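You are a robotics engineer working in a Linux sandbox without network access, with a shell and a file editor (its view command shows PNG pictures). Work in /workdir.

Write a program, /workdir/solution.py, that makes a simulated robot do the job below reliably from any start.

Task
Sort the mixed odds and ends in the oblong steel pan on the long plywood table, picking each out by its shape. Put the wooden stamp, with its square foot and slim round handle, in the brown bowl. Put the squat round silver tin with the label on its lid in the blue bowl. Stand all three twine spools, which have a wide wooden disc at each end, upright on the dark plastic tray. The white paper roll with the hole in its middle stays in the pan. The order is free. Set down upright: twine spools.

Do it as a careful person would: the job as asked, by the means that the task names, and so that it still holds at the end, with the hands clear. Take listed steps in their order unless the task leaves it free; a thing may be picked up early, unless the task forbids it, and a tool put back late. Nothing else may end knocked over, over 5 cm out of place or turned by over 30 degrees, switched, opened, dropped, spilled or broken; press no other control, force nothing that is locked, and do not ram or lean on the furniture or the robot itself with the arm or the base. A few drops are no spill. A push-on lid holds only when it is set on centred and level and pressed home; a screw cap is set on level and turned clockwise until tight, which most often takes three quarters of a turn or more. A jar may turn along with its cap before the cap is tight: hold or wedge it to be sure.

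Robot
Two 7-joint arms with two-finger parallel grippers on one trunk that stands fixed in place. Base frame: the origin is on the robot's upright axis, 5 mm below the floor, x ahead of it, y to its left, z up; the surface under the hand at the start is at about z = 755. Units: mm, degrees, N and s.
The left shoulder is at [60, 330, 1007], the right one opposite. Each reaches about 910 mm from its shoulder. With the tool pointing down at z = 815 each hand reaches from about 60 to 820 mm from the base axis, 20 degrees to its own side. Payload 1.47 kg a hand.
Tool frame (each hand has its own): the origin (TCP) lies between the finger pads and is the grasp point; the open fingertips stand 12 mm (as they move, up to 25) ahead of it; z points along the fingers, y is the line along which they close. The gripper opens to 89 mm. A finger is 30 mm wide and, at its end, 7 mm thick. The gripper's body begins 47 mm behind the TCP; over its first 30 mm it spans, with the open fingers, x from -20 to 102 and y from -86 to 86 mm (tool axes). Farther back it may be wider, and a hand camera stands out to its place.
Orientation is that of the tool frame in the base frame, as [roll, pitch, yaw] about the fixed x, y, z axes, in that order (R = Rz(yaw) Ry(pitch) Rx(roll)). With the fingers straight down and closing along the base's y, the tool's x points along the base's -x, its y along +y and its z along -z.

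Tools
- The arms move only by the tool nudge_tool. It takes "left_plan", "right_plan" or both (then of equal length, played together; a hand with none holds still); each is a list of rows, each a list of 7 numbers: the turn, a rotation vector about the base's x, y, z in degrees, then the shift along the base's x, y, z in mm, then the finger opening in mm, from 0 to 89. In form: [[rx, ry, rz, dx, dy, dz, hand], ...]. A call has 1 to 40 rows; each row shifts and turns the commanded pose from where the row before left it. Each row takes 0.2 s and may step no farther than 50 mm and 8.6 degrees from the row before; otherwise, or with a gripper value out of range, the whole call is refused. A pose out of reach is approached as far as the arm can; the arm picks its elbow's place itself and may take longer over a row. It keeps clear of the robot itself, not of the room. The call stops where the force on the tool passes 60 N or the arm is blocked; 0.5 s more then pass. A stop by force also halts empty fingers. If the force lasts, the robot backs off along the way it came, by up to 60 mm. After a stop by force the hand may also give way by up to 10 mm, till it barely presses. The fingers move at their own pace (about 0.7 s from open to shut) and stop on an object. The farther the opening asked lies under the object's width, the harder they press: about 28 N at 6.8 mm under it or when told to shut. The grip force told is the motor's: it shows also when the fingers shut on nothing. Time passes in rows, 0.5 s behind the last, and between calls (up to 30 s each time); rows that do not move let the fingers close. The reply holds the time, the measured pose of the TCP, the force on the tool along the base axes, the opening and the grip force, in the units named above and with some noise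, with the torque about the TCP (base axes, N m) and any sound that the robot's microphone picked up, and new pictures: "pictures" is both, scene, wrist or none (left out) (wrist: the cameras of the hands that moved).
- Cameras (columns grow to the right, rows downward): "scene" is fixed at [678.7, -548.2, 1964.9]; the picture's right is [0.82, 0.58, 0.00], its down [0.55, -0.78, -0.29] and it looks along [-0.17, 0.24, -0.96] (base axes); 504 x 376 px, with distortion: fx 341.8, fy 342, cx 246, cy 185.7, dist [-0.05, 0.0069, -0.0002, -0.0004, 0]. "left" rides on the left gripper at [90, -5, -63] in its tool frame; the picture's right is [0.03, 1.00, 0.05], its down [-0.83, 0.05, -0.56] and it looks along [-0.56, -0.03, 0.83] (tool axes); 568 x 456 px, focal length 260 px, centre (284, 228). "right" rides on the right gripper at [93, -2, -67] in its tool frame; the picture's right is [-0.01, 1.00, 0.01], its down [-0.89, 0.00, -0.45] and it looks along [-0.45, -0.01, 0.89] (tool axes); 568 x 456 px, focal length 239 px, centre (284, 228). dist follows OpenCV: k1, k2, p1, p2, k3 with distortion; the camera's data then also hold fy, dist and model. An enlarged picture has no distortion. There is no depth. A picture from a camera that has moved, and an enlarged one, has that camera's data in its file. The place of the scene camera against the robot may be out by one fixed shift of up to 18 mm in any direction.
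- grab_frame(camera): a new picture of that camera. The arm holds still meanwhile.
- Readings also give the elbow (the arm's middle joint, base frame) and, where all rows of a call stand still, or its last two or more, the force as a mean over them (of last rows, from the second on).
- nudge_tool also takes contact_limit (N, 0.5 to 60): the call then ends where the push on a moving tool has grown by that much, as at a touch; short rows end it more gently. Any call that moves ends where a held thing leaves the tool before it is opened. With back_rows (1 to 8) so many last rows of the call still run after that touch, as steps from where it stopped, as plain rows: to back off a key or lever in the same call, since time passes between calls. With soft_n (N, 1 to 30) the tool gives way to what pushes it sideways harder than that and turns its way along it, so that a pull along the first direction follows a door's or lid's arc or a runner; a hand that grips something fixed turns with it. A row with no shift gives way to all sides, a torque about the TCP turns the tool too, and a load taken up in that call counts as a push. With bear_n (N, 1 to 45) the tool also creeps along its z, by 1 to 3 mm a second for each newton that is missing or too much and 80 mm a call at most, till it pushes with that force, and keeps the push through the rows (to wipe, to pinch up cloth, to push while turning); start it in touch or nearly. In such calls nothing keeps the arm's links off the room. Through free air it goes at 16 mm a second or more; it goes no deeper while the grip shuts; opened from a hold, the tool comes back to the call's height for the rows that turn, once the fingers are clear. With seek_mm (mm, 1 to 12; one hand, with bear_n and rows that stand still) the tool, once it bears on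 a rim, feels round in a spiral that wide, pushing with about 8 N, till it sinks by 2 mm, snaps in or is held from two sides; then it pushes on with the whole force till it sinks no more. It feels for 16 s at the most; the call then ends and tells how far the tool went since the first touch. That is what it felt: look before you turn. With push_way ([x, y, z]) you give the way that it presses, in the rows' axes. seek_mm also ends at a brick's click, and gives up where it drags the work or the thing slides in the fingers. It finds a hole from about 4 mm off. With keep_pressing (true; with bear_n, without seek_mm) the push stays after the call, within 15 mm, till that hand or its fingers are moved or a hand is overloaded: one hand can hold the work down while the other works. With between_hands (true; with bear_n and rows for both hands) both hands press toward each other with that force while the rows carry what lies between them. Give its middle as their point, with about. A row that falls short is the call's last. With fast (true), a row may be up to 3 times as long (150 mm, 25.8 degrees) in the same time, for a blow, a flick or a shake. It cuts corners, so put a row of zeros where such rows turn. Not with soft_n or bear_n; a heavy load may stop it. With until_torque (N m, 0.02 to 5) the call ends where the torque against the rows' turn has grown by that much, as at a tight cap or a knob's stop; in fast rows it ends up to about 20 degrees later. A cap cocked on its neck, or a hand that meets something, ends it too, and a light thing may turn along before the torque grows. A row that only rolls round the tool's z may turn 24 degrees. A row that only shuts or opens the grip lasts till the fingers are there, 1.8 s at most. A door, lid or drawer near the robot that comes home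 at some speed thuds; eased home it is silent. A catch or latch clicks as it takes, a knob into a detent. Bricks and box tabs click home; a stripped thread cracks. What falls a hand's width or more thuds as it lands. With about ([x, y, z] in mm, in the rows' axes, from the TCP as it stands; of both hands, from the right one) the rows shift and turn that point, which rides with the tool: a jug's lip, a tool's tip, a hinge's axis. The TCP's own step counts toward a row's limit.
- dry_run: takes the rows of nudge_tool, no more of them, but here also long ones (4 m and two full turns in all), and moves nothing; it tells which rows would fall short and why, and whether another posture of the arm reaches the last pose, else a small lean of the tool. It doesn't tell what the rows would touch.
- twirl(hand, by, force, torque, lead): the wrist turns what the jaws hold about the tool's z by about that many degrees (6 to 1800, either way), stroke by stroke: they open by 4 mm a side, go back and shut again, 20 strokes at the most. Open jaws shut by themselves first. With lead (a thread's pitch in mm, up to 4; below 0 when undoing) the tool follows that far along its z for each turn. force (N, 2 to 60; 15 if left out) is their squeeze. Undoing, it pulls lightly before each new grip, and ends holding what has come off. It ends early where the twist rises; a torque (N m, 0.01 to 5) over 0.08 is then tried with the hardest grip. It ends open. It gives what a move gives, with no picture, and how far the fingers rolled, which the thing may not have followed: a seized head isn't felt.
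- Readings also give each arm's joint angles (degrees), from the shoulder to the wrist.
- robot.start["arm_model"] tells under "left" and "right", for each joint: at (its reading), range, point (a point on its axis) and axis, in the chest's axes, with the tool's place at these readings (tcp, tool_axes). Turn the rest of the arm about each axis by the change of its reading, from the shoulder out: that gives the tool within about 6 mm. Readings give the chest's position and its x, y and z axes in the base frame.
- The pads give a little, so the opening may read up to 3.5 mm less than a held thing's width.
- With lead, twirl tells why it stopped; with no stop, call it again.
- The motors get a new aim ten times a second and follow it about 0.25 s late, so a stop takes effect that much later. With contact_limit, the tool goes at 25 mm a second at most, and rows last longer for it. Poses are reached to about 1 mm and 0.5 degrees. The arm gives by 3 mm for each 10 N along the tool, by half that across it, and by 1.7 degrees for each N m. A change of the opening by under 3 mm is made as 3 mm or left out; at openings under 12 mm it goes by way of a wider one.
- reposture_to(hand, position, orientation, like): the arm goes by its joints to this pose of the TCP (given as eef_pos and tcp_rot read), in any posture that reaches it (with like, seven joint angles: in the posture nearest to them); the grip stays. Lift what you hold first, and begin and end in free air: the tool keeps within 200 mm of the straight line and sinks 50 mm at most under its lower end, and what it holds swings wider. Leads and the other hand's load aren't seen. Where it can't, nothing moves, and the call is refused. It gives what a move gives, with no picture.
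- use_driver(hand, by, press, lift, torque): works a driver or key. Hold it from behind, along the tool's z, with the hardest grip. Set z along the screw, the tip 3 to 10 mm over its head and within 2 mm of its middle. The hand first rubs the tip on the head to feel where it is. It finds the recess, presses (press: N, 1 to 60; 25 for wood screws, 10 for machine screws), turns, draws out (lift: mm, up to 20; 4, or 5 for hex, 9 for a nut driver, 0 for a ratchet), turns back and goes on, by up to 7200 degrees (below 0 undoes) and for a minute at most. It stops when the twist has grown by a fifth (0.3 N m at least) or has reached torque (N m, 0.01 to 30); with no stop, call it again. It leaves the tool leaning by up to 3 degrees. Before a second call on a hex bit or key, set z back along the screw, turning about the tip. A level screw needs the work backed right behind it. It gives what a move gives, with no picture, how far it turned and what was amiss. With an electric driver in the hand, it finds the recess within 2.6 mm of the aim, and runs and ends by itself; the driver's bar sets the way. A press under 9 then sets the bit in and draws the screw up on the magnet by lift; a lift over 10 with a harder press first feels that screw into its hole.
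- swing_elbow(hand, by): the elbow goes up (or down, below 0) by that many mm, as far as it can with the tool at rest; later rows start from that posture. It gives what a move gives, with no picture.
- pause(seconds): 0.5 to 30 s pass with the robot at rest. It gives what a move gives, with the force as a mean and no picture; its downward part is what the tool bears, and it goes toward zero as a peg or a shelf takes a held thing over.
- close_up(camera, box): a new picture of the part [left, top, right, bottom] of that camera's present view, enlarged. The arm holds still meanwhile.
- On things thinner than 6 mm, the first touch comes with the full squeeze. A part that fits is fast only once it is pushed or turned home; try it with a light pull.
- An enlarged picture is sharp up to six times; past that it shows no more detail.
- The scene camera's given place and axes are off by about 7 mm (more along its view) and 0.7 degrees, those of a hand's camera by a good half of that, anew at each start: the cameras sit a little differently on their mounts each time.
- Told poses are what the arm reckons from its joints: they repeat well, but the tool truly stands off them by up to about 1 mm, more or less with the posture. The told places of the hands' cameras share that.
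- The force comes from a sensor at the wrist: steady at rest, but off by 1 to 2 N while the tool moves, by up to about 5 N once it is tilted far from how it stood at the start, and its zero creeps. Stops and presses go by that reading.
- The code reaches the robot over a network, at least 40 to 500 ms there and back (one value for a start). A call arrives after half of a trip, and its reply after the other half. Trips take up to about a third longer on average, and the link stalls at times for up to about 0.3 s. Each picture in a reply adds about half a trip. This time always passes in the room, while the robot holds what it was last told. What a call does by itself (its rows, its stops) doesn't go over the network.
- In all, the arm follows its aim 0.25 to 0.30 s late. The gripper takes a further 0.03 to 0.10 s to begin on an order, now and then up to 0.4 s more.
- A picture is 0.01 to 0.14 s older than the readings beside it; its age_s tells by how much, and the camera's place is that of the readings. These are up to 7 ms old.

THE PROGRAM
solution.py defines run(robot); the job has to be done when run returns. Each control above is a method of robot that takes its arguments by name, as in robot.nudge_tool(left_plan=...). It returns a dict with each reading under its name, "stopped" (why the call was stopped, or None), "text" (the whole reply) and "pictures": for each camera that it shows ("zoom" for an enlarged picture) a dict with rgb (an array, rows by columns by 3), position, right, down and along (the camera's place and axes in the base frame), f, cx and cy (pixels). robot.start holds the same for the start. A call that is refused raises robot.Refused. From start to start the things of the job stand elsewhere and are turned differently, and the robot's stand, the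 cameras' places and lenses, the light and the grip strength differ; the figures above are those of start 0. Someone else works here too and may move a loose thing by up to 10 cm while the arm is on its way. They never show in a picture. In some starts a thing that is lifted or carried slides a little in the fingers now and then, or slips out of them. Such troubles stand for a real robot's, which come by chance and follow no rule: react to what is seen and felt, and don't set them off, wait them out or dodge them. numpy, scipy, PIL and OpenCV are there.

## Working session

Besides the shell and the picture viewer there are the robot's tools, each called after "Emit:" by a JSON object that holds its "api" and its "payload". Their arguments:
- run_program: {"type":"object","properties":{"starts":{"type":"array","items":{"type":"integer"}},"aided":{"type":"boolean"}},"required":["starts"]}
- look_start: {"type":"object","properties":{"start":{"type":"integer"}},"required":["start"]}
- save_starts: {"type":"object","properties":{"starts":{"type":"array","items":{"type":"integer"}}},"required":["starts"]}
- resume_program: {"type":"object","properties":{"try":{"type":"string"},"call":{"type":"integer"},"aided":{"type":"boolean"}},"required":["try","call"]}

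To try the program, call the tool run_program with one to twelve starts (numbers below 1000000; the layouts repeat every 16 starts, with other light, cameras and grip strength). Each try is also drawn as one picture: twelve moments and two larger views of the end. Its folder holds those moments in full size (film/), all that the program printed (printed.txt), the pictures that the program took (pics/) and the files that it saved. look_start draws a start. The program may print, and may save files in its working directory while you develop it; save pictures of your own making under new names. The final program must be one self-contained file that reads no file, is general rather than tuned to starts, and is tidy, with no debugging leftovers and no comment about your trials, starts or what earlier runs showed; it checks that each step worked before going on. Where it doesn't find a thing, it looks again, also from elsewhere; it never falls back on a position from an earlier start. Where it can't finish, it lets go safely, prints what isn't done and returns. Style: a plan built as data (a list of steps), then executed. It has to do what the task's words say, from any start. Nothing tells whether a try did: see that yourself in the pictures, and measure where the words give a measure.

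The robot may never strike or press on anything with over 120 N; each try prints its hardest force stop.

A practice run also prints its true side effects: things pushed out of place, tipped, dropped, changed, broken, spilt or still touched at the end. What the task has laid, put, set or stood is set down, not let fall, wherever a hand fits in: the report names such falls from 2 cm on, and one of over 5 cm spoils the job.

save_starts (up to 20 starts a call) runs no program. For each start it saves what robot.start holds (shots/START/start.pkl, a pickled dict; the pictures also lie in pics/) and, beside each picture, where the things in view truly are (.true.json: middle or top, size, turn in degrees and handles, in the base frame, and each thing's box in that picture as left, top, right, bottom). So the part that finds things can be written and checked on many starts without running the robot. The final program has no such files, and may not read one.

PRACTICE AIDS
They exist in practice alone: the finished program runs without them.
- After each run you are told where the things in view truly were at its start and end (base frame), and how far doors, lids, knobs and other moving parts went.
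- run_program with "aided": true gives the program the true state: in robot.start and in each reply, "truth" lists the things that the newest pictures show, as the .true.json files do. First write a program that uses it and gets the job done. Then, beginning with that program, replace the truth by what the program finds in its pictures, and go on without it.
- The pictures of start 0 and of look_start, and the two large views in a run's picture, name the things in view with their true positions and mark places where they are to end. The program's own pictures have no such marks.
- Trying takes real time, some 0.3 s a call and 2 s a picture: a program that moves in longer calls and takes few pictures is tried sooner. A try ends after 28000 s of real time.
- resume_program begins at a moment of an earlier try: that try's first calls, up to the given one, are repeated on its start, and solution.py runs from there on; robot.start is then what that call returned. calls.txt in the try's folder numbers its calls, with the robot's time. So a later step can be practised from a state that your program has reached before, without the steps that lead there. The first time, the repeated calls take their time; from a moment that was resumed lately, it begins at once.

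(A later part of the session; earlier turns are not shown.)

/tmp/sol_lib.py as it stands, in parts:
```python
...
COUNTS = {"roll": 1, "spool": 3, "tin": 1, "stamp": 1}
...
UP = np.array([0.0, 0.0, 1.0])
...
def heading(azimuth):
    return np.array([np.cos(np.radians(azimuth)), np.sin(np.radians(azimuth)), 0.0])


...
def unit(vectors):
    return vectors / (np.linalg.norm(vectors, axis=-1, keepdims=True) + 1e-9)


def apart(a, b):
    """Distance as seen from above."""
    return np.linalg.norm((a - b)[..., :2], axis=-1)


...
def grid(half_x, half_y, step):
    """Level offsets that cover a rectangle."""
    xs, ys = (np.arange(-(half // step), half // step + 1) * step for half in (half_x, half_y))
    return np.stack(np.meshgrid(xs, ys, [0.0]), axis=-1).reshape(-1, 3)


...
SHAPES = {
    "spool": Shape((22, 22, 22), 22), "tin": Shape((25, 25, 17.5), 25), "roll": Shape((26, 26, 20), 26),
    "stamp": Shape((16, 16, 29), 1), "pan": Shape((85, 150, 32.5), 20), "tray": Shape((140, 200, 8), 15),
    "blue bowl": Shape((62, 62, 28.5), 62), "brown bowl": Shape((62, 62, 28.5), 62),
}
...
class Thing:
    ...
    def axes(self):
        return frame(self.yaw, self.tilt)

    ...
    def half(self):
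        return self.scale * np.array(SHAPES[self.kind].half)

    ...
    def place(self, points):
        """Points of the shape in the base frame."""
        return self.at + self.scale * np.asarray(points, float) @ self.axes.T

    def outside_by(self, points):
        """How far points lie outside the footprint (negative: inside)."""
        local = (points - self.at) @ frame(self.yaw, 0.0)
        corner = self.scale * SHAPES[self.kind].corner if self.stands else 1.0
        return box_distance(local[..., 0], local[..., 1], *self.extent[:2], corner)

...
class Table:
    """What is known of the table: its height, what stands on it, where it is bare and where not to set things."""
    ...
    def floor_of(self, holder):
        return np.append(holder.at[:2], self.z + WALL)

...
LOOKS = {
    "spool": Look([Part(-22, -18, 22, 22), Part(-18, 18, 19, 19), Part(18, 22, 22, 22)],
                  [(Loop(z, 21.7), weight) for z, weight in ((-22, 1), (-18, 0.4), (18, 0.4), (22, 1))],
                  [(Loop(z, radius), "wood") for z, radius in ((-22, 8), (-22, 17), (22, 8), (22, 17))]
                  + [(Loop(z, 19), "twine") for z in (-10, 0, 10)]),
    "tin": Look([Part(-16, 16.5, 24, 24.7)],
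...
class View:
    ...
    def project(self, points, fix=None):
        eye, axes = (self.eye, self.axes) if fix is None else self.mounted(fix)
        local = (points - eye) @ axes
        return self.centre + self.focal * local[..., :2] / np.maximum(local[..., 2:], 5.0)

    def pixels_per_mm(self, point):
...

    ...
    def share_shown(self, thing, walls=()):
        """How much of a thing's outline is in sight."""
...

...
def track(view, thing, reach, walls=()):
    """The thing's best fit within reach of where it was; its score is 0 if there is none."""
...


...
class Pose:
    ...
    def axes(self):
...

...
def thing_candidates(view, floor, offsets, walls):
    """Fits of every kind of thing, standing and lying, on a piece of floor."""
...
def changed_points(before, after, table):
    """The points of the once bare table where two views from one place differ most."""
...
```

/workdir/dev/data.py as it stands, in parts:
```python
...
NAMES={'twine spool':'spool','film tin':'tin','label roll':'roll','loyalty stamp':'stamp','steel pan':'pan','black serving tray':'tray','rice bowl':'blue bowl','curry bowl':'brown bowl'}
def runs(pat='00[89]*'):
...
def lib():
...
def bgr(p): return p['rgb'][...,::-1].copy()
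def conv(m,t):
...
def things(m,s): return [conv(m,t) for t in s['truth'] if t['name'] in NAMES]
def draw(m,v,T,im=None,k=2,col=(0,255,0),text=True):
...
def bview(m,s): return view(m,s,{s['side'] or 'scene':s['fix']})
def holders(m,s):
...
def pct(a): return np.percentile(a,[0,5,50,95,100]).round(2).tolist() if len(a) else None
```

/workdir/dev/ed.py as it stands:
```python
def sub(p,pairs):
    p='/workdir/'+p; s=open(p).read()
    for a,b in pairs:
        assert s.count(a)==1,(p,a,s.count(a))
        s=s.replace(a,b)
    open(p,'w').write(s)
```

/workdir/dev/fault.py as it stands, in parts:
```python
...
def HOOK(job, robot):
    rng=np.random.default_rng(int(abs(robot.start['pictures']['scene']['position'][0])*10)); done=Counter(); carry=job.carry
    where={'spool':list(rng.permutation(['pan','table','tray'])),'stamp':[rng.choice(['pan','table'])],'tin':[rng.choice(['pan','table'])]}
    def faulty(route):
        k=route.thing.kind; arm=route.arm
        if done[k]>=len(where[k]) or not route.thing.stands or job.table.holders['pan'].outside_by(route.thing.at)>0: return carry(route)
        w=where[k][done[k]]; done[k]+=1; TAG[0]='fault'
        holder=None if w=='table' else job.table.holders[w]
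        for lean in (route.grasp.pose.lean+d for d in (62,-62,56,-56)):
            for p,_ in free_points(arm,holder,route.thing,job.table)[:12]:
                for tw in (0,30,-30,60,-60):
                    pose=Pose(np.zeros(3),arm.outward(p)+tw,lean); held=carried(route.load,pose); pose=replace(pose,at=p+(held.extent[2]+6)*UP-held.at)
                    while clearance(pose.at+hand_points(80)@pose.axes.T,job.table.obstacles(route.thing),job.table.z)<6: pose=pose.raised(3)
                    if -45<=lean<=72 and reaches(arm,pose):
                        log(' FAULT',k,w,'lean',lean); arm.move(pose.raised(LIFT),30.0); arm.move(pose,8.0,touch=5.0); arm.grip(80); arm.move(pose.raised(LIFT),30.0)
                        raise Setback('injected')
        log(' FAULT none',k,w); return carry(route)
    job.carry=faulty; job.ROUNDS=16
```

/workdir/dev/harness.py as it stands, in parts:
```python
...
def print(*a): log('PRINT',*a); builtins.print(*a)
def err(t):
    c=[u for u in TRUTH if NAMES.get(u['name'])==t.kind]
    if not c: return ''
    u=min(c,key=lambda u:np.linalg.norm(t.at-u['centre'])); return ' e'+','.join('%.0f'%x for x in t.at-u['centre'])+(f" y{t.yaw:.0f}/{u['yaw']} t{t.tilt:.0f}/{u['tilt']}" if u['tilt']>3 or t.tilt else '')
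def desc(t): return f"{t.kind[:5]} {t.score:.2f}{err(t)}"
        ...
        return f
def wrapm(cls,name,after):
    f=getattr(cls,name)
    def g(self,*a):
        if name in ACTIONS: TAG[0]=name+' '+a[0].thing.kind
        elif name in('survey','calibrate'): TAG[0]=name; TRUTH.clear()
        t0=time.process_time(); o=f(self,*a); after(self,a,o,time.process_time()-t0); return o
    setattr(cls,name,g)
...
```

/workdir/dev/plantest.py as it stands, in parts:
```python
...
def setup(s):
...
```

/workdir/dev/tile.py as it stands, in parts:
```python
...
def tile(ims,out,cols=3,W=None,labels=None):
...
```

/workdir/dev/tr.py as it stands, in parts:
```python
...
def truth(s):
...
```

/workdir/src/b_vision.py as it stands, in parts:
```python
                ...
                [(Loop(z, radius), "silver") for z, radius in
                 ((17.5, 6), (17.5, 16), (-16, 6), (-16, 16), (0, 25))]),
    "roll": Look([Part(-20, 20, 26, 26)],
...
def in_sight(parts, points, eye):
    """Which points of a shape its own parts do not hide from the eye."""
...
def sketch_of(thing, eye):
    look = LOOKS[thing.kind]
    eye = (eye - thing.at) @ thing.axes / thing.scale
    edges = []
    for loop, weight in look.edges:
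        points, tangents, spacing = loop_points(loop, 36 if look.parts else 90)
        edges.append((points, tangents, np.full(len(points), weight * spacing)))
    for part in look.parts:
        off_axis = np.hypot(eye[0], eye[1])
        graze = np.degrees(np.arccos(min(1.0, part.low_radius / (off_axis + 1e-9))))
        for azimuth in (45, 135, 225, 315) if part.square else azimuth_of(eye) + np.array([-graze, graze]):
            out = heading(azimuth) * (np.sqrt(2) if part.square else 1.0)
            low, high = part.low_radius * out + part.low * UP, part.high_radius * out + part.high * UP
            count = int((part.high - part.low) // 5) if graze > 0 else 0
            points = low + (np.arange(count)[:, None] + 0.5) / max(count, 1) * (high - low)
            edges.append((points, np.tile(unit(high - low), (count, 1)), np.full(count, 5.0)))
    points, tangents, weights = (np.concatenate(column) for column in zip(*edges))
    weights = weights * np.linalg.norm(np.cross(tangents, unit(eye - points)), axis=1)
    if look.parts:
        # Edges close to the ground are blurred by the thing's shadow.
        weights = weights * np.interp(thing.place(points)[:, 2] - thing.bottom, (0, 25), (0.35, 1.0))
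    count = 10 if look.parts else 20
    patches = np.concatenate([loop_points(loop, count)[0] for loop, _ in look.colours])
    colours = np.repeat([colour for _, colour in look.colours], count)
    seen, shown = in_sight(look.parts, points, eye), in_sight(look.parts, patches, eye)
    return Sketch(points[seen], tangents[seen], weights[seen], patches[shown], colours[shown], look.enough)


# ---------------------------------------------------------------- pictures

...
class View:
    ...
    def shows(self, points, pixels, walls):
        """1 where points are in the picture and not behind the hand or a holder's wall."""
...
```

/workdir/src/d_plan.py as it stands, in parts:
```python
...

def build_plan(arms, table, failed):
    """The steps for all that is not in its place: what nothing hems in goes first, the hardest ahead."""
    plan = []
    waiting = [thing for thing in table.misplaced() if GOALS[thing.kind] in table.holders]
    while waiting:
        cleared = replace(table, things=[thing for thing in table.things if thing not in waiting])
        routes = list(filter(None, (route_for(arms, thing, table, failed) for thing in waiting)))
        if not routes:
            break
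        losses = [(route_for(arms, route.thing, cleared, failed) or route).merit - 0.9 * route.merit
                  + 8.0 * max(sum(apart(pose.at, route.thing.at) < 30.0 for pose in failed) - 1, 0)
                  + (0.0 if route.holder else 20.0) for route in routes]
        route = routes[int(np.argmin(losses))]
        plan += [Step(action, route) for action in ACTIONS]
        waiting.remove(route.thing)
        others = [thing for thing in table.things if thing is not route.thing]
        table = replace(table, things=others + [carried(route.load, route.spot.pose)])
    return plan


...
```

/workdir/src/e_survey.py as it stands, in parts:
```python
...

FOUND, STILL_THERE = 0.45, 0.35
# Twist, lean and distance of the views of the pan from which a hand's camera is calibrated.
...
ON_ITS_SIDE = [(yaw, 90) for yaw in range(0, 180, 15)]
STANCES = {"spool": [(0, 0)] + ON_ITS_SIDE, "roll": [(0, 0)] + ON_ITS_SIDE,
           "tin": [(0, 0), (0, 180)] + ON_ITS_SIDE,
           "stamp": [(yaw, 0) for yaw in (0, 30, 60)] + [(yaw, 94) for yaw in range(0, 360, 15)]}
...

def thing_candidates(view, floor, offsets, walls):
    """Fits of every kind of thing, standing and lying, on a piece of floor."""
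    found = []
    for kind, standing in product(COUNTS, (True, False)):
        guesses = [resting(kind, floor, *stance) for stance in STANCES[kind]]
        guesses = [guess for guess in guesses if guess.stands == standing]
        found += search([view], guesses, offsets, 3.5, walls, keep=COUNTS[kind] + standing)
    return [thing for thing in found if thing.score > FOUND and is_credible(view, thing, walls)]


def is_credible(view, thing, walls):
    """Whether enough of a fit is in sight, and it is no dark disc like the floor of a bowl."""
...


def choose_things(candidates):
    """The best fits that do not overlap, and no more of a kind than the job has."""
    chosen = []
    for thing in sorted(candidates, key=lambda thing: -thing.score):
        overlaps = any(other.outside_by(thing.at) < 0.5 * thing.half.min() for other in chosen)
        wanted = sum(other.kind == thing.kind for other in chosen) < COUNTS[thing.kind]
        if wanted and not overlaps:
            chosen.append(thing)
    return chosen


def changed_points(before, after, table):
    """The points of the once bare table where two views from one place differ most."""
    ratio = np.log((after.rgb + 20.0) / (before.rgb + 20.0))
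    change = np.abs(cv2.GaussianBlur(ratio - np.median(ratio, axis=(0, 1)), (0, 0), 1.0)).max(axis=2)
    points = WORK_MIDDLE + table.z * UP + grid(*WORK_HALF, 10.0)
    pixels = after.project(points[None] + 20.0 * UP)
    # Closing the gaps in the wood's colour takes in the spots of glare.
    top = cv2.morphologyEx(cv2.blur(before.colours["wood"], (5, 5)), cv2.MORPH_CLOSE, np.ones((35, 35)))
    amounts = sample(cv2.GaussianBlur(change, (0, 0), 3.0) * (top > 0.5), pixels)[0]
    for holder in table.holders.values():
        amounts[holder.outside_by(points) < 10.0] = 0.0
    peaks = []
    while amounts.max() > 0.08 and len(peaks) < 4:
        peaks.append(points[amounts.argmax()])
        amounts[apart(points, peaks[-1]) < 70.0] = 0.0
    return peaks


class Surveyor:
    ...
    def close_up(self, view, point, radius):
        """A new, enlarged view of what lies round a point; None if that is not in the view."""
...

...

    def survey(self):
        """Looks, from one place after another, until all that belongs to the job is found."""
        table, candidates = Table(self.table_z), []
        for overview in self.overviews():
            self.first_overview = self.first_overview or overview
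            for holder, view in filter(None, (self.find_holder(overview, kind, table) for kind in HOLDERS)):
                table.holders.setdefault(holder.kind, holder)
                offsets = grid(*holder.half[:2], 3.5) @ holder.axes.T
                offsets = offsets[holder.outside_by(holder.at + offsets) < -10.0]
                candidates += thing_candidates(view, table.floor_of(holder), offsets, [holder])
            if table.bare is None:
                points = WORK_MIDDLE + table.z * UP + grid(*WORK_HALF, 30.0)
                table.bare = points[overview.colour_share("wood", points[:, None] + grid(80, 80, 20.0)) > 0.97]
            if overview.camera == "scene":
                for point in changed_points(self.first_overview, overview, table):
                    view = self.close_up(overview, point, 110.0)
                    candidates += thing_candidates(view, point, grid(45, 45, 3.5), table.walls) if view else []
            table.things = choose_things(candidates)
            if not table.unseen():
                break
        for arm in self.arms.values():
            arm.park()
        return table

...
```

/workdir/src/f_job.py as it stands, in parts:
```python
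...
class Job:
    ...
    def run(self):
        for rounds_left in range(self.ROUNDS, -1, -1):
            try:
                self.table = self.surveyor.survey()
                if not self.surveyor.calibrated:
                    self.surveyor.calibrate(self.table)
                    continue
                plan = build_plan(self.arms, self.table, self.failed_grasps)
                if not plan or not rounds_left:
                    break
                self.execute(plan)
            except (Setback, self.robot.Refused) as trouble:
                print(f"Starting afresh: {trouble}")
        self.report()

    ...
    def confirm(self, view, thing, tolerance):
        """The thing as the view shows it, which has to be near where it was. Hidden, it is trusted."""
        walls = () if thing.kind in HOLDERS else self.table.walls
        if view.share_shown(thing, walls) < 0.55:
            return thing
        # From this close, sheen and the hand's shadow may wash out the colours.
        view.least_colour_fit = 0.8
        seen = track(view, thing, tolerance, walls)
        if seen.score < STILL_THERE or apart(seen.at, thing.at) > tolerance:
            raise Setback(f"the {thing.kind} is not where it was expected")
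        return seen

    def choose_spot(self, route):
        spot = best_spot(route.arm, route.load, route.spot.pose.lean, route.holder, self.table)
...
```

View /workdir/dev/t.png

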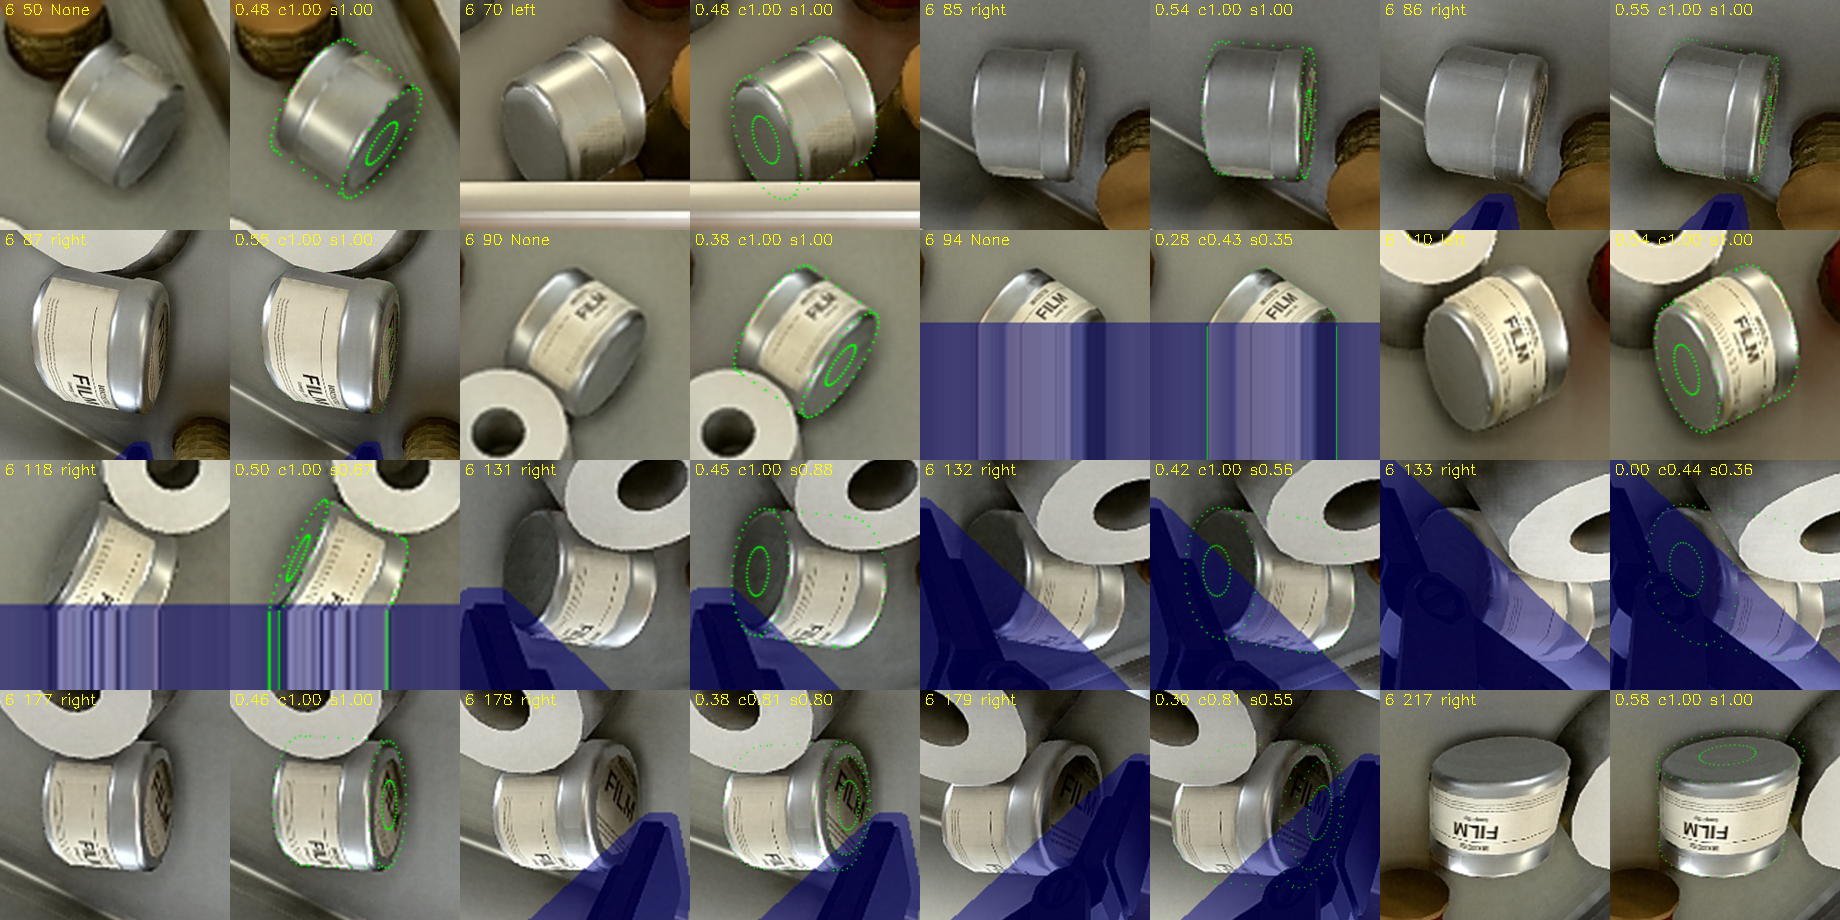

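```bash
cd /workdir/dev && cat > t_tin.py <<'EOF'
from data import *
from dataclasses import replace
from tr import truth
import collections
m=lib(); C=[]; c=collections.Counter(); P,Lp=m.Part,m.Loop
for n,S in runs('01*'):
    st=int(n.split('start')[1]); T0=[conv(m,t) for t in truth(st)]; moved=False
    for i,s in enumerate(S):
        if s['tag'].startswith(('carry tin',)) or (s['tag']=='survey' and i>25): moved=True
        if not np.any(s['fix']) or (moved and not s['truth']) or s['tag'] in('carry tin','set_down tin'): continue
        T=things(m,s) or T0; W=[t for t in T0 if t.kind=='pan']
        for t in T:
            if t.kind=='tin':
                v=bview(m,s); k=v.pixels_per_mm(t.at); key=(n,s['side'],round(k*3),tuple((t.at//20).tolist()),tuple((v.eye//50).tolist()))
                if k<0.7 or c[key] or (t.tilt<30 and s['side'] and 'tin' not in s['tag']): continue
                t=replace(t,yaw=t.yaw+90); c[key]+=1
                if v.share_shown(t,W)>0.6: C.append((v,t,W,('lie' if t.tilt>30 else 'stand')+('H' if s['side'] else 'S')))
old=m.LOOKS['tin']; neg=[(Lp(-17.5, 9.3), -1), (Lp(17.5, 9.5), -1)]
parts=[P(-17.5,-14.5,21.5,24),P(-14.5,7,24,24),P(7,16.5,24.8,24.7)]
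V={'old':old}
for a,b,d in [(0.6,0.5,1),(1,0.5,1.5),(0.6,0,1),(1,1,2)]:
    V[a,b,d]=old._replace(parts=parts,edges=[(Lp(-17.5,21.7),a),(Lp(-14,24),b),(Lp(7,24.6),d),(Lp(16.5,24.6),1),(Lp(17.5,19),1)]+neg)
V['x']=old._replace(parts=parts,edges=[(Lp(-17.5,21.7),1),(Lp(-14,24),0.5),(Lp(7,24.6),1.5),(Lp(15.5,24.8),1),(Lp(17.5,22),0.5),(Lp(17.5,19),1)]+neg)
V['y']=old._replace(parts=parts,edges=[(Lp(-17.5,21.7),1),(Lp(-13,24),0.5),(Lp(8.5,24.6),1.5),(Lp(16.5,24.6),1),(Lp(17.5,19),1)]+neg)
for name,look in V.items():
    m.LOOKS['tin']=look; D=collections.defaultdict(list)
    for v,t,W,g in C:
        f=max((m.track(v,replace(t,yaw=t.yaw+d),5,W) for d in ((0,180) if t.tilt>30 else (0,))),key=lambda f:f.score); D[g].append((f.score,m.apart(f.at,t.at)))
    print(name,' | '.join(f"{g}{len(x)} {np.percentile(np.array(x)[:,0],10):.2f} {np.median(np.array(x)[:,0]):.2f} e{np.median(np.array(x)[:,1]):.1f}" for g,x in sorted(D.items())))
EOF
OMP_NUM_THREADS=1 python3 t_tin.py
```

```text
old lieH12 0.45 0.54 e1.6 | lieS2 0.39 0.43 e2.1 | standH52 0.53 0.61 e1.1 | standS23 0.58 0.62 e0.8
(0.6, 0.5, 1) lieH12 0.37 0.43 e1.2 | lieS2 0.35 0.39 e3.5 | standH52 0.49 0.56 e1.1 | standS23 0.55 0.59 e0.7
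(1, 0.5, 1.5) lieH12 0.35 0.44 e1.2 | lieS2 0.33 0.37 e2.4 | standH52 0.47 0.54 e1.1 | standS23 0.54 0.59 e0.9
(0.6, 0, 1) lieH12 0.41 0.44 e1.2 | lieS2 0.41 0.42 e3.5 | standH52 0.50 0.57 e1.1 | standS23 0.56 0.60 e0.7
(1, 1, 2) lieH12 0.34 0.43 e1.2 | lieS2 0.27 0.34 e2.2 | standH52 0.45 0.53 e1.1 | standS23 0.53 0.58 e0.9
x lieH12 0.37 0.40 e1.2 | lieS2 0.34 0.36 e2.3 | standH52 0.44 0.51 e1.2 | standS23 0.50 0.55 e0.9
y lieH12 0.35 0.40 e1.9 | lieS2 0.30 0.33 e3.8 | standH52 0.48 0.54 e1.1 | standS23 0.55 0.60 e0.7
```

```bash
cd /workdir/dev && cat > v_change.py <<'EOF'
from data import *
m=lib(); ims=[]; L=[]
for n,S in runs(sys.argv[1]):
    v0=bview(m,S[0]); T=m.Table(S[-1]['z'],{t.kind:t for t in things(m,S[0]) if t.kind in m.HOLDERS}); ims.append(bgr(S[0]['pic'])); L.append('first')
    for i in map(int,sys.argv[2:]):
        v=bview(m,S[i]); im=bgr(S[i]['pic'])
        for p in m.changed_points(v0,v,T): cv2.circle(im,tuple(int(x) for x in v.project(p+20*m.UP)),10,(0,255,0),1); print(i,p)
        for t in things(m,S[i]):
            if t.kind=='tin': cv2.circle(im,tuple(int(x) for x in v.project(t.at)),14,(0,0,255),1)
        ims.append(im); L.append(str(i))
tile(ims,'t.png',3,600,L)
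EOF
python3 v_change.py 014_start0 106 115
```

```text
106 [ 480.         -370.          754.89681196]
106 [ 600.         -170.          754.89681196]
106 [ 470.         -300.          754.89681196]
106 [ 530.         -230.          754.89681196]
115 [ 480.         -370.          754.89681196]
115 [ 600.         -170.          754.89681196]
115 [ 470.         -300.          754.89681196]
115 [ 530.         -230.          754.89681196]
```

View /workdir/dev/t.png

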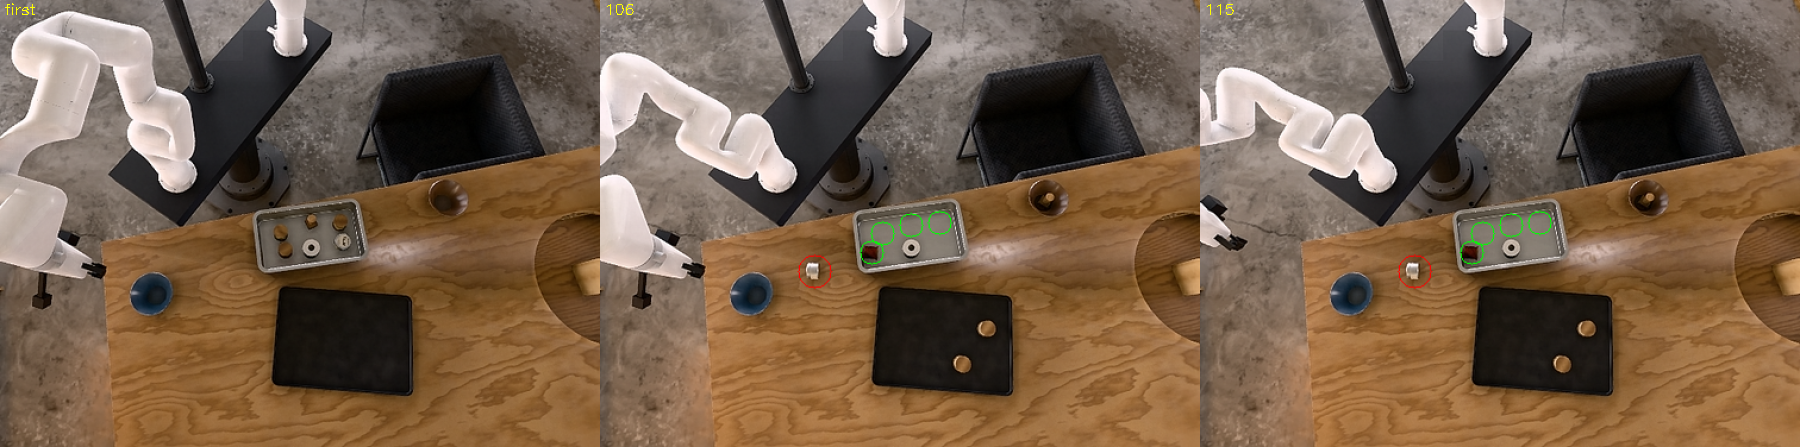

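```bash
cd /workdir/dev && python3 - <<'EOF'
from data import *
m=lib(); n,S=next(runs('014_start0')); ims=[]
for i in (111,112):
    v=bview(m,S[i]); print(v.pixels_per_mm(np.array([370,-517,780.])))
    m.FOUND=0.25; C=m.thing_candidates(v,np.array([370,-520,755.]),m.grid(45,45,3.5),[]); print([(c.kind,round(c.score,2),c.at.round(),c.yaw,c.tilt) for c in C]); ims.append(draw(m,v,C[:1],k=1))
tile(ims,'t.png',2,400)
EOF
```

```text
1.8114792031622686
[('roll', np.float64(0.29), array([ 368., -516.,  781.]), np.float64(34.201949245611424), np.float64(90.0)), ('roll', np.float64(0.28), array([ 372., -519.,  781.]), np.float64(34.38670811897036), np.float64(90.0)), ('spool', np.float64(0.28), array([ 373., -520.,  777.]), np.float64(39.815708586671384), np.float64(90.0)), ('tin', np.float64(0.39), array([ 366., -513.,  780.]), np.float64(130.78876020578844), np.float64(90.0)), ('tin', np.float64(0.39), array([ 365., -513.,  780.]), np.float64(130.52809948552886), np.float64(90.0)), ('stamp', np.float64(0.26), array([ 384., -527.,  784.]), np.float64(23.646836517353265), np.float64(0.0)), ('stamp', np.float64(0.27), array([ 384., -548.,  773.]), np.float64(298.1848104335295), np.float64(94.0))]
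1.9124879124049035
[]
```

View /workdir/dev/t.png

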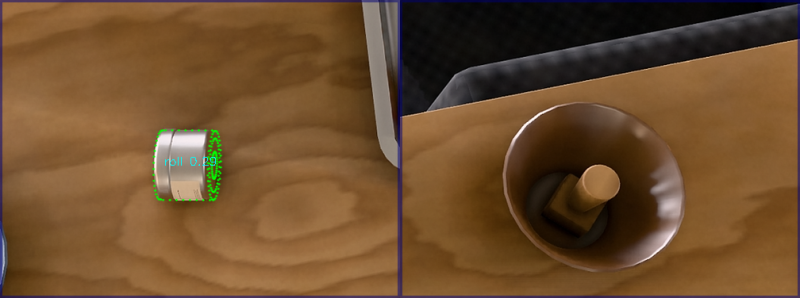

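```bash
cd /workdir/dev && python3 - <<'EOF'
from ed import sub
sub('src/b_vision.py',[
('''((17.5, 6), (17.5, 16), (-16, 6), (-16, 16), (0, 25))]),''','''((17.5, 6), (17.5, 16), (-16, 6), (-16, 16), (-7, 24), (7, 25))], 0.8),'''),
('''    seen, shown = in_sight(look.parts, points, eye), in_sight(look.parts, patches, eye)
''','''    seen, shown = in_sight(look.parts, points, eye), in_sight(look.parts, patches, eye)
    if look.parts and not thing.stands:
        # The end faces of a lying thing are in the shade, or mirror the ground.
        shown &= abs(patches[:, 2]) < SHAPES[thing.kind].half[2] - 2
'''),
])
sub('src/e_survey.py',[
('FOUND, STILL_THERE = 0.45, 0.35','# Scores of a fit: enough for a thing, for a holder, and for what is expected to be there.\nSURE, FOUND, STILL_THERE = 0.54, 0.45, 0.35'),
('if thing.score > FOUND and is_credible','if thing.score > STILL_THERE and is_credible'),
('''def choose_things(candidates):
    """The best fits that do not overlap, and no more of a kind than the job has."""
    chosen = []
    for thing in sorted(candidates, key=lambda thing: -thing.score):
        overlaps = any(other.outside_by(thing.at) < 0.5 * thing.half.min() for other in chosen)
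        wanted = sum(other.kind == thing.kind for other in chosen) < COUNTS[thing.kind]
        if wanted and not overlaps:
''','''def choose_things(sightings, failed):
    """The best fits that do not overlap, and no more of a kind than the job has.

    Each sighting is (eye, thing). A fit gains if it is also seen from elsewhere, and loses with
    each grasp that has failed at its place.
    """
    candidates, chosen = [], []
    for eye, thing in sightings:
        support = [other.score for other_eye, other in sightings if other.kind == thing.kind
                   and apart(other.at, thing.at) < 8.0 and np.linalg.norm(other_eye - eye) > 100.0]
        doubt = 0.04 * min(failures_at(thing, failed), 2)
        candidates.append(replace(thing, score=thing.score + 0.3 * max(support, default=0.0) - doubt))
    for thing in sorted(candidates, key=lambda thing: -thing.score):
        overlaps = any(other.outside_by(thing.at) < 0.5 * thing.half.min() for other in chosen)
        wanted = sum(other.kind == thing.kind for other in chosen) < COUNTS[thing.kind]
        if thing.score > SURE and wanted and not overlaps:
'''),
('''    pixels = after.project(points[None] + 20.0 * UP)
''','''    middles = points[None] + 20.0 * UP
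    pixels = after.project(middles)
'''),
('''(top > 0.5), pixels)[0]
''','''(top > 0.5), pixels)[0]
    amounts *= after.shows(middles, pixels, table.walls)[0]
'''),
('''    def survey(self):''','''    def survey(self, failed):'''),
('''table, candidates = Table(self.table_z), []''','''table, sightings, changes = Table(self.table_z), [], []'''),
('''                candidates += thing_candidates(view, table.floor_of(holder), offsets, [holder])
''','''                sightings += sight_things(view, table.floor_of(holder), offsets, [holder])
'''),
('''                for point in changed_points(self.first_overview, overview, table):
                    view = self.close_up(overview, point, 110.0)
                    candidates += thing_candidates(view, point, grid(45, 45, 3.5), table.walls) if view else []
            table.things = choose_things(candidates)
''','''                changes = changed_points(self.first_overview, overview, table)
            for point in changes:
                view = self.close_up(overview, point, 110.0)
                sightings += sight_things(view, point, grid(45, 45, 3.5), table.walls) if view else []
            table.things = choose_things(sightings, failed)
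'''),
('''def thing_candidates(view, floor, offsets, walls):
    """Fits of every kind of thing, standing and lying, on a piece of floor."""''','''def sight_things(view, floor, offsets, walls):
    """Fits of every kind of thing, standing and lying, on a piece of floor, each with the eye."""'''),
('''    return [thing for thing in found if thing.score > STILL_THERE and is_credible(view, thing, walls)]''','''    return [(view.eye, thing) for thing in found
            if thing.score > STILL_THERE and is_credible(view, thing, walls)]'''),
('''"tin": [(0, 0), (0, 180)] + ON_ITS_SIDE,''','''"tin": [(0, 0), (0, 180)] + [(yaw, 90) for yaw in range(0, 360, 15)],'''),
])
sub('src/d_plan.py',[
('''8.0 * max(sum(apart(pose.at, route.thing.at) < 30.0 for pose in failed) - 1, 0)''','''8.0 * max(failures_at(route.thing, failed) - 1, 0)'''),
('''def build_plan(''','''def failures_at(thing, failed):
    return sum(apart(pose.at, thing.at) < 30.0 for pose in failed)


def build_plan('''),
])
sub('src/f_job.py',[
('self.surveyor.survey()','self.surveyor.survey(self.failed_grasps)'),
('''        seen = track(view, thing, tolerance, walls)
''','''        seen = track(view, thing, tolerance, walls)
        if not thing.stands:
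            # It may lie on a slope, so its height does not tell how far it is from the camera.
            sight = unit(seen.at - view.eye)
            seen.at = seen.at + ((thing.at - seen.at) @ sight) * sight
''')])
EOF
cat > t_lying.py <<'EOF'
from data import *
from dataclasses import replace
import collections
from tr import truth
m=lib(); c=collections.Counter()
for n,S in runs(sys.argv[1]):
    st=int(n.split('start')[1]); W=[conv(m,t) for t in truth(st) if NAMES[t['name']] in('pan','blue bowl','brown bowl')]
    for i,s in enumerate(S):
        if s['tag']!='survey' or s['pic']['f']<(420 if not s['side'] else 300): continue
        for t in things(m,s):
            if 60<t.tilt<120:
                v=bview(m,s); t.yaw+=90; key=(n,t.kind,tuple((t.at//20).tolist()),tuple((v.eye//50).tolist()))
                if c[key] or v.share_shown(t,W)<0.6: continue
                c[key]+=1; C=sorted([x[1] for x in m.sight_things(v,np.append(t.at[:2],s['z']+(4 if t.bottom>s['z']+2 else 0)),m.grid(30,30,3.5),W)],key=lambda c:-c.score)
                print(n[9:],i,s['side'],t.kind,round(t.yaw),[(c.kind,round(float(c.score),2),round(m.apart(c.at,t.at)),round(c.yaw),round(c.tilt)) for c in C[:1]+[c for c in C if c.kind!=C[0].kind][:1]])
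EOF
OMP_NUM_THREADS=1 python3 t_lying.py '014*'
```

```text
0 29 None spool 30 [('spool', 0.67, 1, 31, 90)]
0 60 None spool -18 [('spool', 0.69, 2, 162, 90)]
0 82 None spool 28 [('spool', 0.68, 3, 27, 90)]
0 111 None tin 35 [('tin', 0.63, 3, 215, 90), ('roll', 0.4, 3, 34, 90)]
6 35 None stamp -9 [('stamp', 0.65, 4, 172, 94)]
6 49 None tin 67 [('tin', 0.47, 3, 251, 90), ('roll', 0.42, 6, 154, 90)]
6 52 None stamp 21 [('stamp', 0.54, 3, 200, 94), ('spool', 0.39, 10, 110, 90)]
6 68 left stamp 21 [('spool', 0.59, 24, 29, 90), ('stamp', 0.4, 4, 205, 94)]
6 70 left tin 67 [('tin', 0.48, 4, 260, 90)]
6 72 left stamp 21 [('spool', 0.41, 6, 118, 90), ('stamp', 0.41, 2, 202, 94)]
6 79 right tin 67 [('roll', 0.45, 7, 69, 90), ('tin', 0.38, 3, 70, 90)]
6 81 right stamp 21 [('spool', 0.38, 3, 109, 90), ('stamp', 0.37, 2, 199, 94)]
6 84 right stamp 21 [('spool', 0.37, 8, 112, 90)]
6 89 None tin 247 [('tin', 0.37, 3, 66, 90)]
6 89 None spool 145 [('spool', 0.66, 3, 144, 90)]
6 110 left tin 247 [('tin', 0.54, 3, 244, 90), ('roll', 0.39, 5, 64, 90)]
6 114 right spool 145 [('spool', 0.7, 1, 144, 90)]
6 118 right tin 247 [('roll', 0.42, 7, 72, 90), ('tin', 0.39, 7, 65, 90)]
6 118 right spool 145 [('spool', 0.62, 3, 143, 90)]
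6 139 None spool 166 [('spool', 0.58, 3, -12, 90)]
6 182 None spool 242 [('spool', 0.72, 2, 62, 90)]
6 202 left spool 242 [('spool', 0.76, 4, 62, 90)]
6 211 right spool 242 [('spool', 0.79, 3, 62, 90), ('tin', 0.38, 27, 224, 90)]
```

```bash
cd /workdir/dev && cat > t_moved.py <<'EOF'
from data import *
from tr import truth
m=lib()
for n,S in runs('0[01]*'):
    st=int(n.split('start')[1]); T0=[conv(m,t) for t in truth(st if st<20 or 100<=st<112 else st%16)]; pan=[t for t in T0 if t.kind=='pan'][0]; seen=[]
    for i in range(1,min(len(S),120)):
        T=[]
        if S[i]['truth']: T=[t for t in things(m,S[i]) if t.kind in m.COUNTS and t.tilt<5 and t.bottom<pan.bottom+7] if n<'014' or S[i]['tag']=='survey' else []
        elif S[i]['tag']=='survey' and S[i-1]['tag'].split()[0] in('approach','reach_in','take'):
            s=S[i+2]; v=bview(m,s); off=m.grid(*pan.half[:2],3.5)@pan.axes.T; off=off[pan.outside_by(pan.at+off)<-10]
            T=m.choose_things(m.sight_things(v,np.append(pan.at[:2],s['z']+4),off,[pan]),[])
        for t in T:
            d=min(m.apart(t.at,u.at) for u in T0+seen if u.kind==t.kind)
            if d>12 and pan.outside_by(t.at)<0:
                seen.append(t); loc=(t.at-pan.at)@pan.axes; gaps=pan.half[:2]-abs(loc[:2])-t.half[0]-4
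                print(n,i,t.kind,'moved',round(d),'wall gaps',gaps.round(),'nearest',min([round(m.apart(t.at,u.at)-t.half[0]-u.half[0]) for u in T if u is not t],default=None))
g=[]
for st in range(16):
    T0=[conv(m,t) for t in truth(st)]; pan=[t for t in T0 if t.kind=='pan'][0]
    g+=[(t.kind[:3],*np.sort(pan.half[:2]-abs((t.at-pan.at)@pan.axes)[:2]-t.half[0]-4).round().astype(int).tolist()) for t in T0 if t.kind in('spool','tin')]
print(sorted(g,key=lambda x:x[1]+x[2])[:10])
EOF
OMP_NUM_THREADS=1 python3 t_moved.py; cat plantest.py
```

```text
009_start2 23 spool moved 44 wall gaps [60. 72.] nearest 17
009_start8 28 spool moved 14 wall gaps [24. 18.] nearest 22
010_start3 22 spool moved 47 wall gaps [31. 55.] nearest 12
011_start102 64 stamp moved 31 wall gaps [ 21. 128.] nearest 33
011_start103 28 spool moved 55 wall gaps [45. 65.] nearest 17
013_start107 21 tin moved 31 wall gaps [22. 44.] nearest 27
014_start0 94 tin moved 75 wall gaps [15. 49.] nearest 331
014_start6 21 stamp moved 69 wall gaps [ 58. 104.] nearest 11
[('spo', 11, 15), ('tin', 10, 17), ('spo', 12, 15), ('tin', 13, 18), ('tin', 16, 17), ('spo', 16, 17), ('tin', 5, 29), ('spo', 14, 20), ('spo', 11, 23), ('tin', 10, 25)]
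from data import *
import time
m=lib()
from tr import truth
class R: pass
def setup(s):
    r=R(); r.start=pickle.load(open(f'/workdir/shots/{s}/start.pkl','rb'))
    arms=[m.Arm(r,'left'),m.Arm(r,'right')]; L=[conv(m,t) for t in truth(s)]
    H={t.kind:t for t in L if t.kind in m.HOLDERS}; table=m.Table(H['tray'].bottom,H,[t for t in L if t.kind not in m.HOLDERS])
    p=r.start['pictures']['scene']; v=m.View('scene',p,np.zeros(6)); P=m.WORK_MIDDLE+table.z*m.UP+m.grid(*m.WORK_HALF,30.)
    table.bare=P[v.colour_share('wood',P[:,None]+m.grid(80,80,20.))>0.97]
    return arms,table
def show(q):
    g=q.grasp; return f"{q.thing.kind[:3]} {q.arm.side[0]} L{g.pose.lean}{'' if q.spot.pose.lean==g.pose.lean else '>%d'%q.spot.pose.lean} g{(g.opening-g.width)/2:.1f} m{g.merit:.1f}/{q.spot.merit:.1f}{'' if q.holder else ' TABLE'}"
if __name__=='__main__':
  for s in range(16):
    arms,table=setup(s); t0=time.time(); plan=m.build_plan(arms,table,[])
    print(s,len(table.bare),' | '.join(show(p.route) for p in plan[::len(m.ACTIONS)]),round(time.time()-t0,1))
```

```bash
cd /workdir/dev && cat > mc_plan.py <<'EOF'
from plantest import *
from multiprocessing import Pool
def job(a):
    s,seed=a; rng=np.random.default_rng(seed*100+s); arms,table=setup(s); pan=table.holders['pan']; t=table.things[rng.integers(6)]; C=[]
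    for _ in range(3000):
        p=t.at+rng.uniform(25,100)*m.heading(rng.uniform(0,360)); r=t.half[0]*(1.3 if t.kind=='stamp' else 1)
        gaps=sorted([*(pan.half[:2]-abs((p-pan.at)@pan.axes)[:2]-r-4)]+[u.outside_by(p)-r for u in table.things if u is not t])
        if gaps[0]>6: C.append((sum(gaps[:2]),p,gaps))
        if len(C)>=12: break
    if not C: return None
    _,t.at,gaps=min(C,key=lambda c:c[0]); plan=m.build_plan(arms,table,[]); Q=[p.route for p in plan[::6]]
    return s,t.kind,np.round(gaps[:3]).tolist(),len(Q),min(q.grasp.merit for q in Q),sum(q.holder is None for q in Q),seed
if __name__=='__main__':
    with Pool(2) as P: R=[r for r in P.map(job,[(s,k) for s in range(16) for k in range(int(sys.argv[1]))],1) if r]
    print(len(R),pct([r[4] for r in R]))
    for r in R:
        if r[3]<5 or r[4]<0.5 or r[5]: print(r)
EOF
time OMP_NUM_THREADS=1 timeout 560 python3 mc_plan.py 5
```

```text
80 [-4.01, -1.28, 6.68, 9.21, 9.6]
(0, 'tin', [6.0, 10.0, 43.0], 5, np.float64(-1.6742285699951105), 0, 2)
(3, 'spool', [7.0, 9.0, 42.0], 5, np.float64(-1.2732826506171115), 0, 1)
(4, 'spool', [8.0, 12.0, 43.0], 5, np.float64(-1.4171779274401113), 0, 0)
(4, 'spool', [8.0, 9.0, 46.0], 5, np.float64(-4.006574403835657), 0, 3)
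(6, 'spool', [7.0, 11.0, 53.0], 5, np.float64(-0.48197269959800587), 0, 2)
(7, 'spool', [7.0, 9.0, 38.0], 5, np.float64(0.07605799765576604), 0, 3)
(9, 'spool', [7.0, 8.0, 47.0], 5, np.float64(-2.095382282959641), 0, 2)
(12, 'spool', [8.0, 10.0, 42.0], 5, np.float64(0.4996157931395024), 0, 0)
(12, 'tin', [8.0, 8.0, 39.0], 5, np.float64(0.2937841973255711), 0, 2)
(15, 'spool', [9.0, 11.0, 37.0], 5, np.float64(0.24991169183558082), 0, 1)
real	5m23.823s
user	10m39.160s
sys	0m0.641s
```

```bash
cd /workdir && sed -i 's/def wrapm(cls,name,after):/def wrapm(cls,name,after):/' dev/harness.py && sed -i "s/if u\['tilt'\]>3 or t.tilt else/if 3<u['tilt']<177 or t.tilt%180 else/" dev/harness.py && sed -i "s/list(rng.permutation(\['pan','table','tray'\]))/list(rng.permutation(['pan','table','tray']))[:2]/" dev/fault.py && cat src/*.py dev/harness.py dev/fault.py > solution.py && python3 -c "import solution"
```

```text
(no output)
```

Emit:
{"api": "run_program", "payload": {"starts": [1,9,13,4], "aided": true}}

```text
start 1: the program ran to its end; ended at 1146 s after 431 calls; force stops 0; side effects: twine spool tipped; twine spool tipped; picture: runs/015_start1/film.png
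truly, at the start (base frame, mm): loyalty stamp middle [493.0, -68.0, 783.0], turned 36.0 degrees; curry bowl middle [429.0, -339.0, 778.0], turned 48.0 degrees; film tin middle [574.0, 33.0, 771.0], turned 147.0 degrees; rice bowl middle [586.0, 264.0, 778.0], turned -123.0 degrees; twine spool middle [499.0, 44.0, 776.0], turned -75.0 degrees; black serving tray middle [840.0, -115.0, 758.0], turned 16.0 degrees; twine spool middle [538.0, -147.0, 776.0], turned 92.0 degrees; twine spool middle [474.0, -131.0, 776.0], turned -91.0 degrees; steel pan middle [523.0, -60.0, 783.0], turned -11.0 degrees; label roll middle [558.0, -67.0, 774.0], turned -11.0 degrees
truly, at the end (base frame, mm): loyalty stamp middle [441.0, -341.0, 771.0], turned -173.0 degrees; curry bowl middle [443.0, -339.0, 778.0], turned 50.0 degrees; film tin middle [586.0, 262.0, 779.0], turned 173.0 degrees; rice bowl middle [586.0, 264.0, 778.0], turned -123.0 degrees; twine spool middle [876.0, -238.0, 776.0], turned -90.0 degrees; black serving tray middle [840.0, -115.0, 758.0], turned 16.0 degrees; twine spool middle [799.0, -189.0, 776.0], turned -49.0 degrees; twine spool middle [764.0, -105.0, 776.0], turned -80.0 degrees
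Starting afresh: injected
Starting afresh: the right hand was stopped on its way
Starting afresh: the right hand was stopped on its way
Starting afresh: injected
Starting afresh: injected
Starting afresh: injected
Done: all things are seen in their places.

start 9: the program ran to its end; ended at 1735 s after 818 calls; force stops 0; side effects: twine spool tipped; twine spool tipped; picture: runs/015_start9/film.png
truly, at the start (base frame, mm): loyalty stamp middle [471.0, 76.0, 788.0], turned -113.0 degrees; curry bowl middle [453.0, 353.0, 783.0], turned 23.0 degrees; film tin middle [520.0, 208.0, 776.0], turned 95.0 degrees; rice bowl middle [701.0, -286.0, 783.0], turned 15.0 degrees; twine spool middle [457.0, 194.0, 781.0], turned 118.0 degrees; black serving tray middle [809.0, 92.0, 763.0], turned -170.0 degrees; twine spool middle [559.0, 31.0, 781.0], turned 176.0 degrees; twine spool middle [491.0, 21.0, 781.0], turned 104.0 degrees; steel pan middle [512.0, 101.0, 786.0], turned 10.0 degrees; label roll middle [546.0, 108.0, 779.0], turned 10.0 degrees
truly, at the end (base frame, mm): loyalty stamp middle [452.0, 351.0, 789.0], turned -35.0 degrees; curry bowl middle [453.0, 353.0, 783.0], turned 23.0 degrees; film tin middle [701.0, -284.0, 784.0], turned -176.0 degrees; rice bowl middle [701.0, -286.0, 783.0], turned 15.0 degrees; twine spool middle [868.0, 139.0, 781.0], turned 50.0 degrees; black serving tray middle [809.0, 92.0, 763.0], turned -170.0 degrees; twine spool middle [705.0, 225.0, 780.0], turned -105.0 degrees; twine spool middle [491.0, 20.0, 781.0], turned 104.0 degrees
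Starting afresh: injected
Starting afresh: injected
Starting afresh: injected
Starting afresh: the tin is not where it was expected
Starting afresh: the tin is not where it was expected
Starting afresh: injected
Starting afresh: the hand was stopped while it carried the spool
Starting afresh: the tin is not where it was expected
Starting afresh: the left hand was stopped on its way
Starting afresh: the left hand was stopped on its way
Starting afresh: the left hand was stopped on its way
Starting afresh: the left hand was stopped on its way
Starting afresh: the left hand was stopped on its way
Starting afresh: the hand was stopped while it carried the spool
Starting afresh: the left hand was stopped on its way
Not done: a spool is not where it belongs (tray); a spool is not where it belongs (tray)

start 13: the program ran to its end; ended at 2405 s after 875 calls; force stops 0; side effects: twine spool tipped; curry bowl was pushed out of place; label roll was pushed out of place; loyalty stamp was dropped, not set down; curry bowl was dropped, not set down; loyalty stamp was let fall 27 cm into its place; picture: runs/015_start13/film.png
truly, at the start (base frame, mm): loyalty stamp middle [481.0, 155.0, 779.0], turned 36.0 degrees; curry bowl middle [453.0, 609.0, 774.0], turned -171.0 degrees; film tin middle [580.0, 207.0, 767.0], turned 169.0 degrees; rice bowl middle [398.0, -177.0, 774.0], turned 108.0 degrees; twine spool middle [511.0, 235.0, 772.0], turned 73.0 degrees; black serving tray middle [866.0, 113.0, 753.0], turned 59.0 degrees; twine spool middle [512.0, 17.0, 772.0], turned -37.0 degrees; twine spool middle [445.0, 49.0, 772.0], turned 63.0 degrees; label roll middle [543.0, 116.0, 770.0], turned -19.0 degrees; steel pan middle [509.0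, 128.0, 779.0], turned -19.0 degrees
truly, at the end (base frame, mm): loyalty stamp middle [494.0, 87.0, 784.0], turned 63.0 degrees; curry bowl middle [498.0, 97.0, 778.0], turned 133.0 degrees; film tin middle [505.0, 176.0, 775.0], turned 84.0 degrees; rice bowl middle [398.0, -177.0, 774.0], turned 108.0 degrees; twine spool middle [800.0, 106.0, 771.0], turned -35.0 degrees; black serving tray middle [866.0, 113.0, 753.0], turned 59.0 degrees; twine spool middle [718.0, 120.0, 771.0], turned 9.0 degrees; twine spool middle [442.0, 46.0, 772.0], turned 64.0 degrees
Starting afresh: the tin is not where it was expected
Starting afresh: injected
Starting afresh: injected
Starting afresh: injected
Starting afresh: injected
Starting afresh: the hand was stopped while it carried the spool
Starting afresh: the hand was stopped while it carried the spool
Starting afresh: the hand was stopped while it carried the tin
Starting afresh: the left hand was stopped on its way
Starting afresh: the stamp is not where it was expected
Starting afresh: the spool is not where it was expected
Starting afresh: the left hand was stopped on its way
Starting afresh: the left hand was stopped on its way
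Starting afresh: the left hand was stopped on its way
Starting afresh: the left hand was stopped on its way
Not done: a tin was not found; a spool is not where it belongs (tray)

start 4: the program ran to its end; ended at 1486 s after 679 calls; force stops 0; side effects: twine spool tipped; twine spool tipped; twine spool was dropped, not set down; twine spool was let fall 6 cm into its place; picture: runs/015_start4/film.png
truly, at the start (base frame, mm): loyalty stamp middle [542.0, 205.0, 788.0], turned 108.0 degrees; curry bowl middle [739.0, -150.0, 784.0], turned -29.0 degrees; film tin middle [587.0, 289.0, 777.0], turned 38.0 degrees; rice bowl middle [550.0, 613.0, 784.0], turned 0.0 degrees; twine spool middle [531.0, 308.0, 781.0], turned 51.0 degrees; black serving tray middle [894.0, 203.0, 763.0], turned 27.0 degrees; twine spool middle [600.0, 125.0, 781.0], turned -66.0 degrees; twine spool middle [534.0, 119.0, 781.0], turned -164.0 degrees; steel pan middle [564.0, 222.0, 789.0], turned 1.0 degrees; label roll middle [599.0, 223.0, 779.0], turned 1.0 degrees
truly, at the end (base frame, mm): loyalty stamp middle [738.0, -148.0, 776.0], turned 17.0 degrees; curry bowl middle [739.0, -150.0, 784.0], turned -30.0 degrees; film tin middle [547.0, 613.0, 785.0], turned -60.0 degrees; rice bowl middle [549.0, 614.0, 784.0], turned 0.0 degrees; twine spool middle [809.0, 305.0, 781.0], turned 32.0 degrees; black serving tray middle [894.0, 203.0, 763.0], turned 27.0 degrees; twine spool middle [841.0, 215.0, 781.0], turned -71.0 degrees; twine spool middle [717.0, 295.0, 787.0], turned -62.0 degrees
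Starting afresh: injected
Starting afresh: injected
Starting afresh: the spool is not where it was expected
Starting afresh: the hand was stopped while it carried the spool
Starting afresh: the hand was stopped while it carried the spool
Starting afresh: injected
Starting afresh: the hand was stopped while it carried the spool
Starting afresh: the left hand was stopped on its way
Starting afresh: the left hand was stopped on its way
Starting afresh: injected
Not done: a stamp was not found
```

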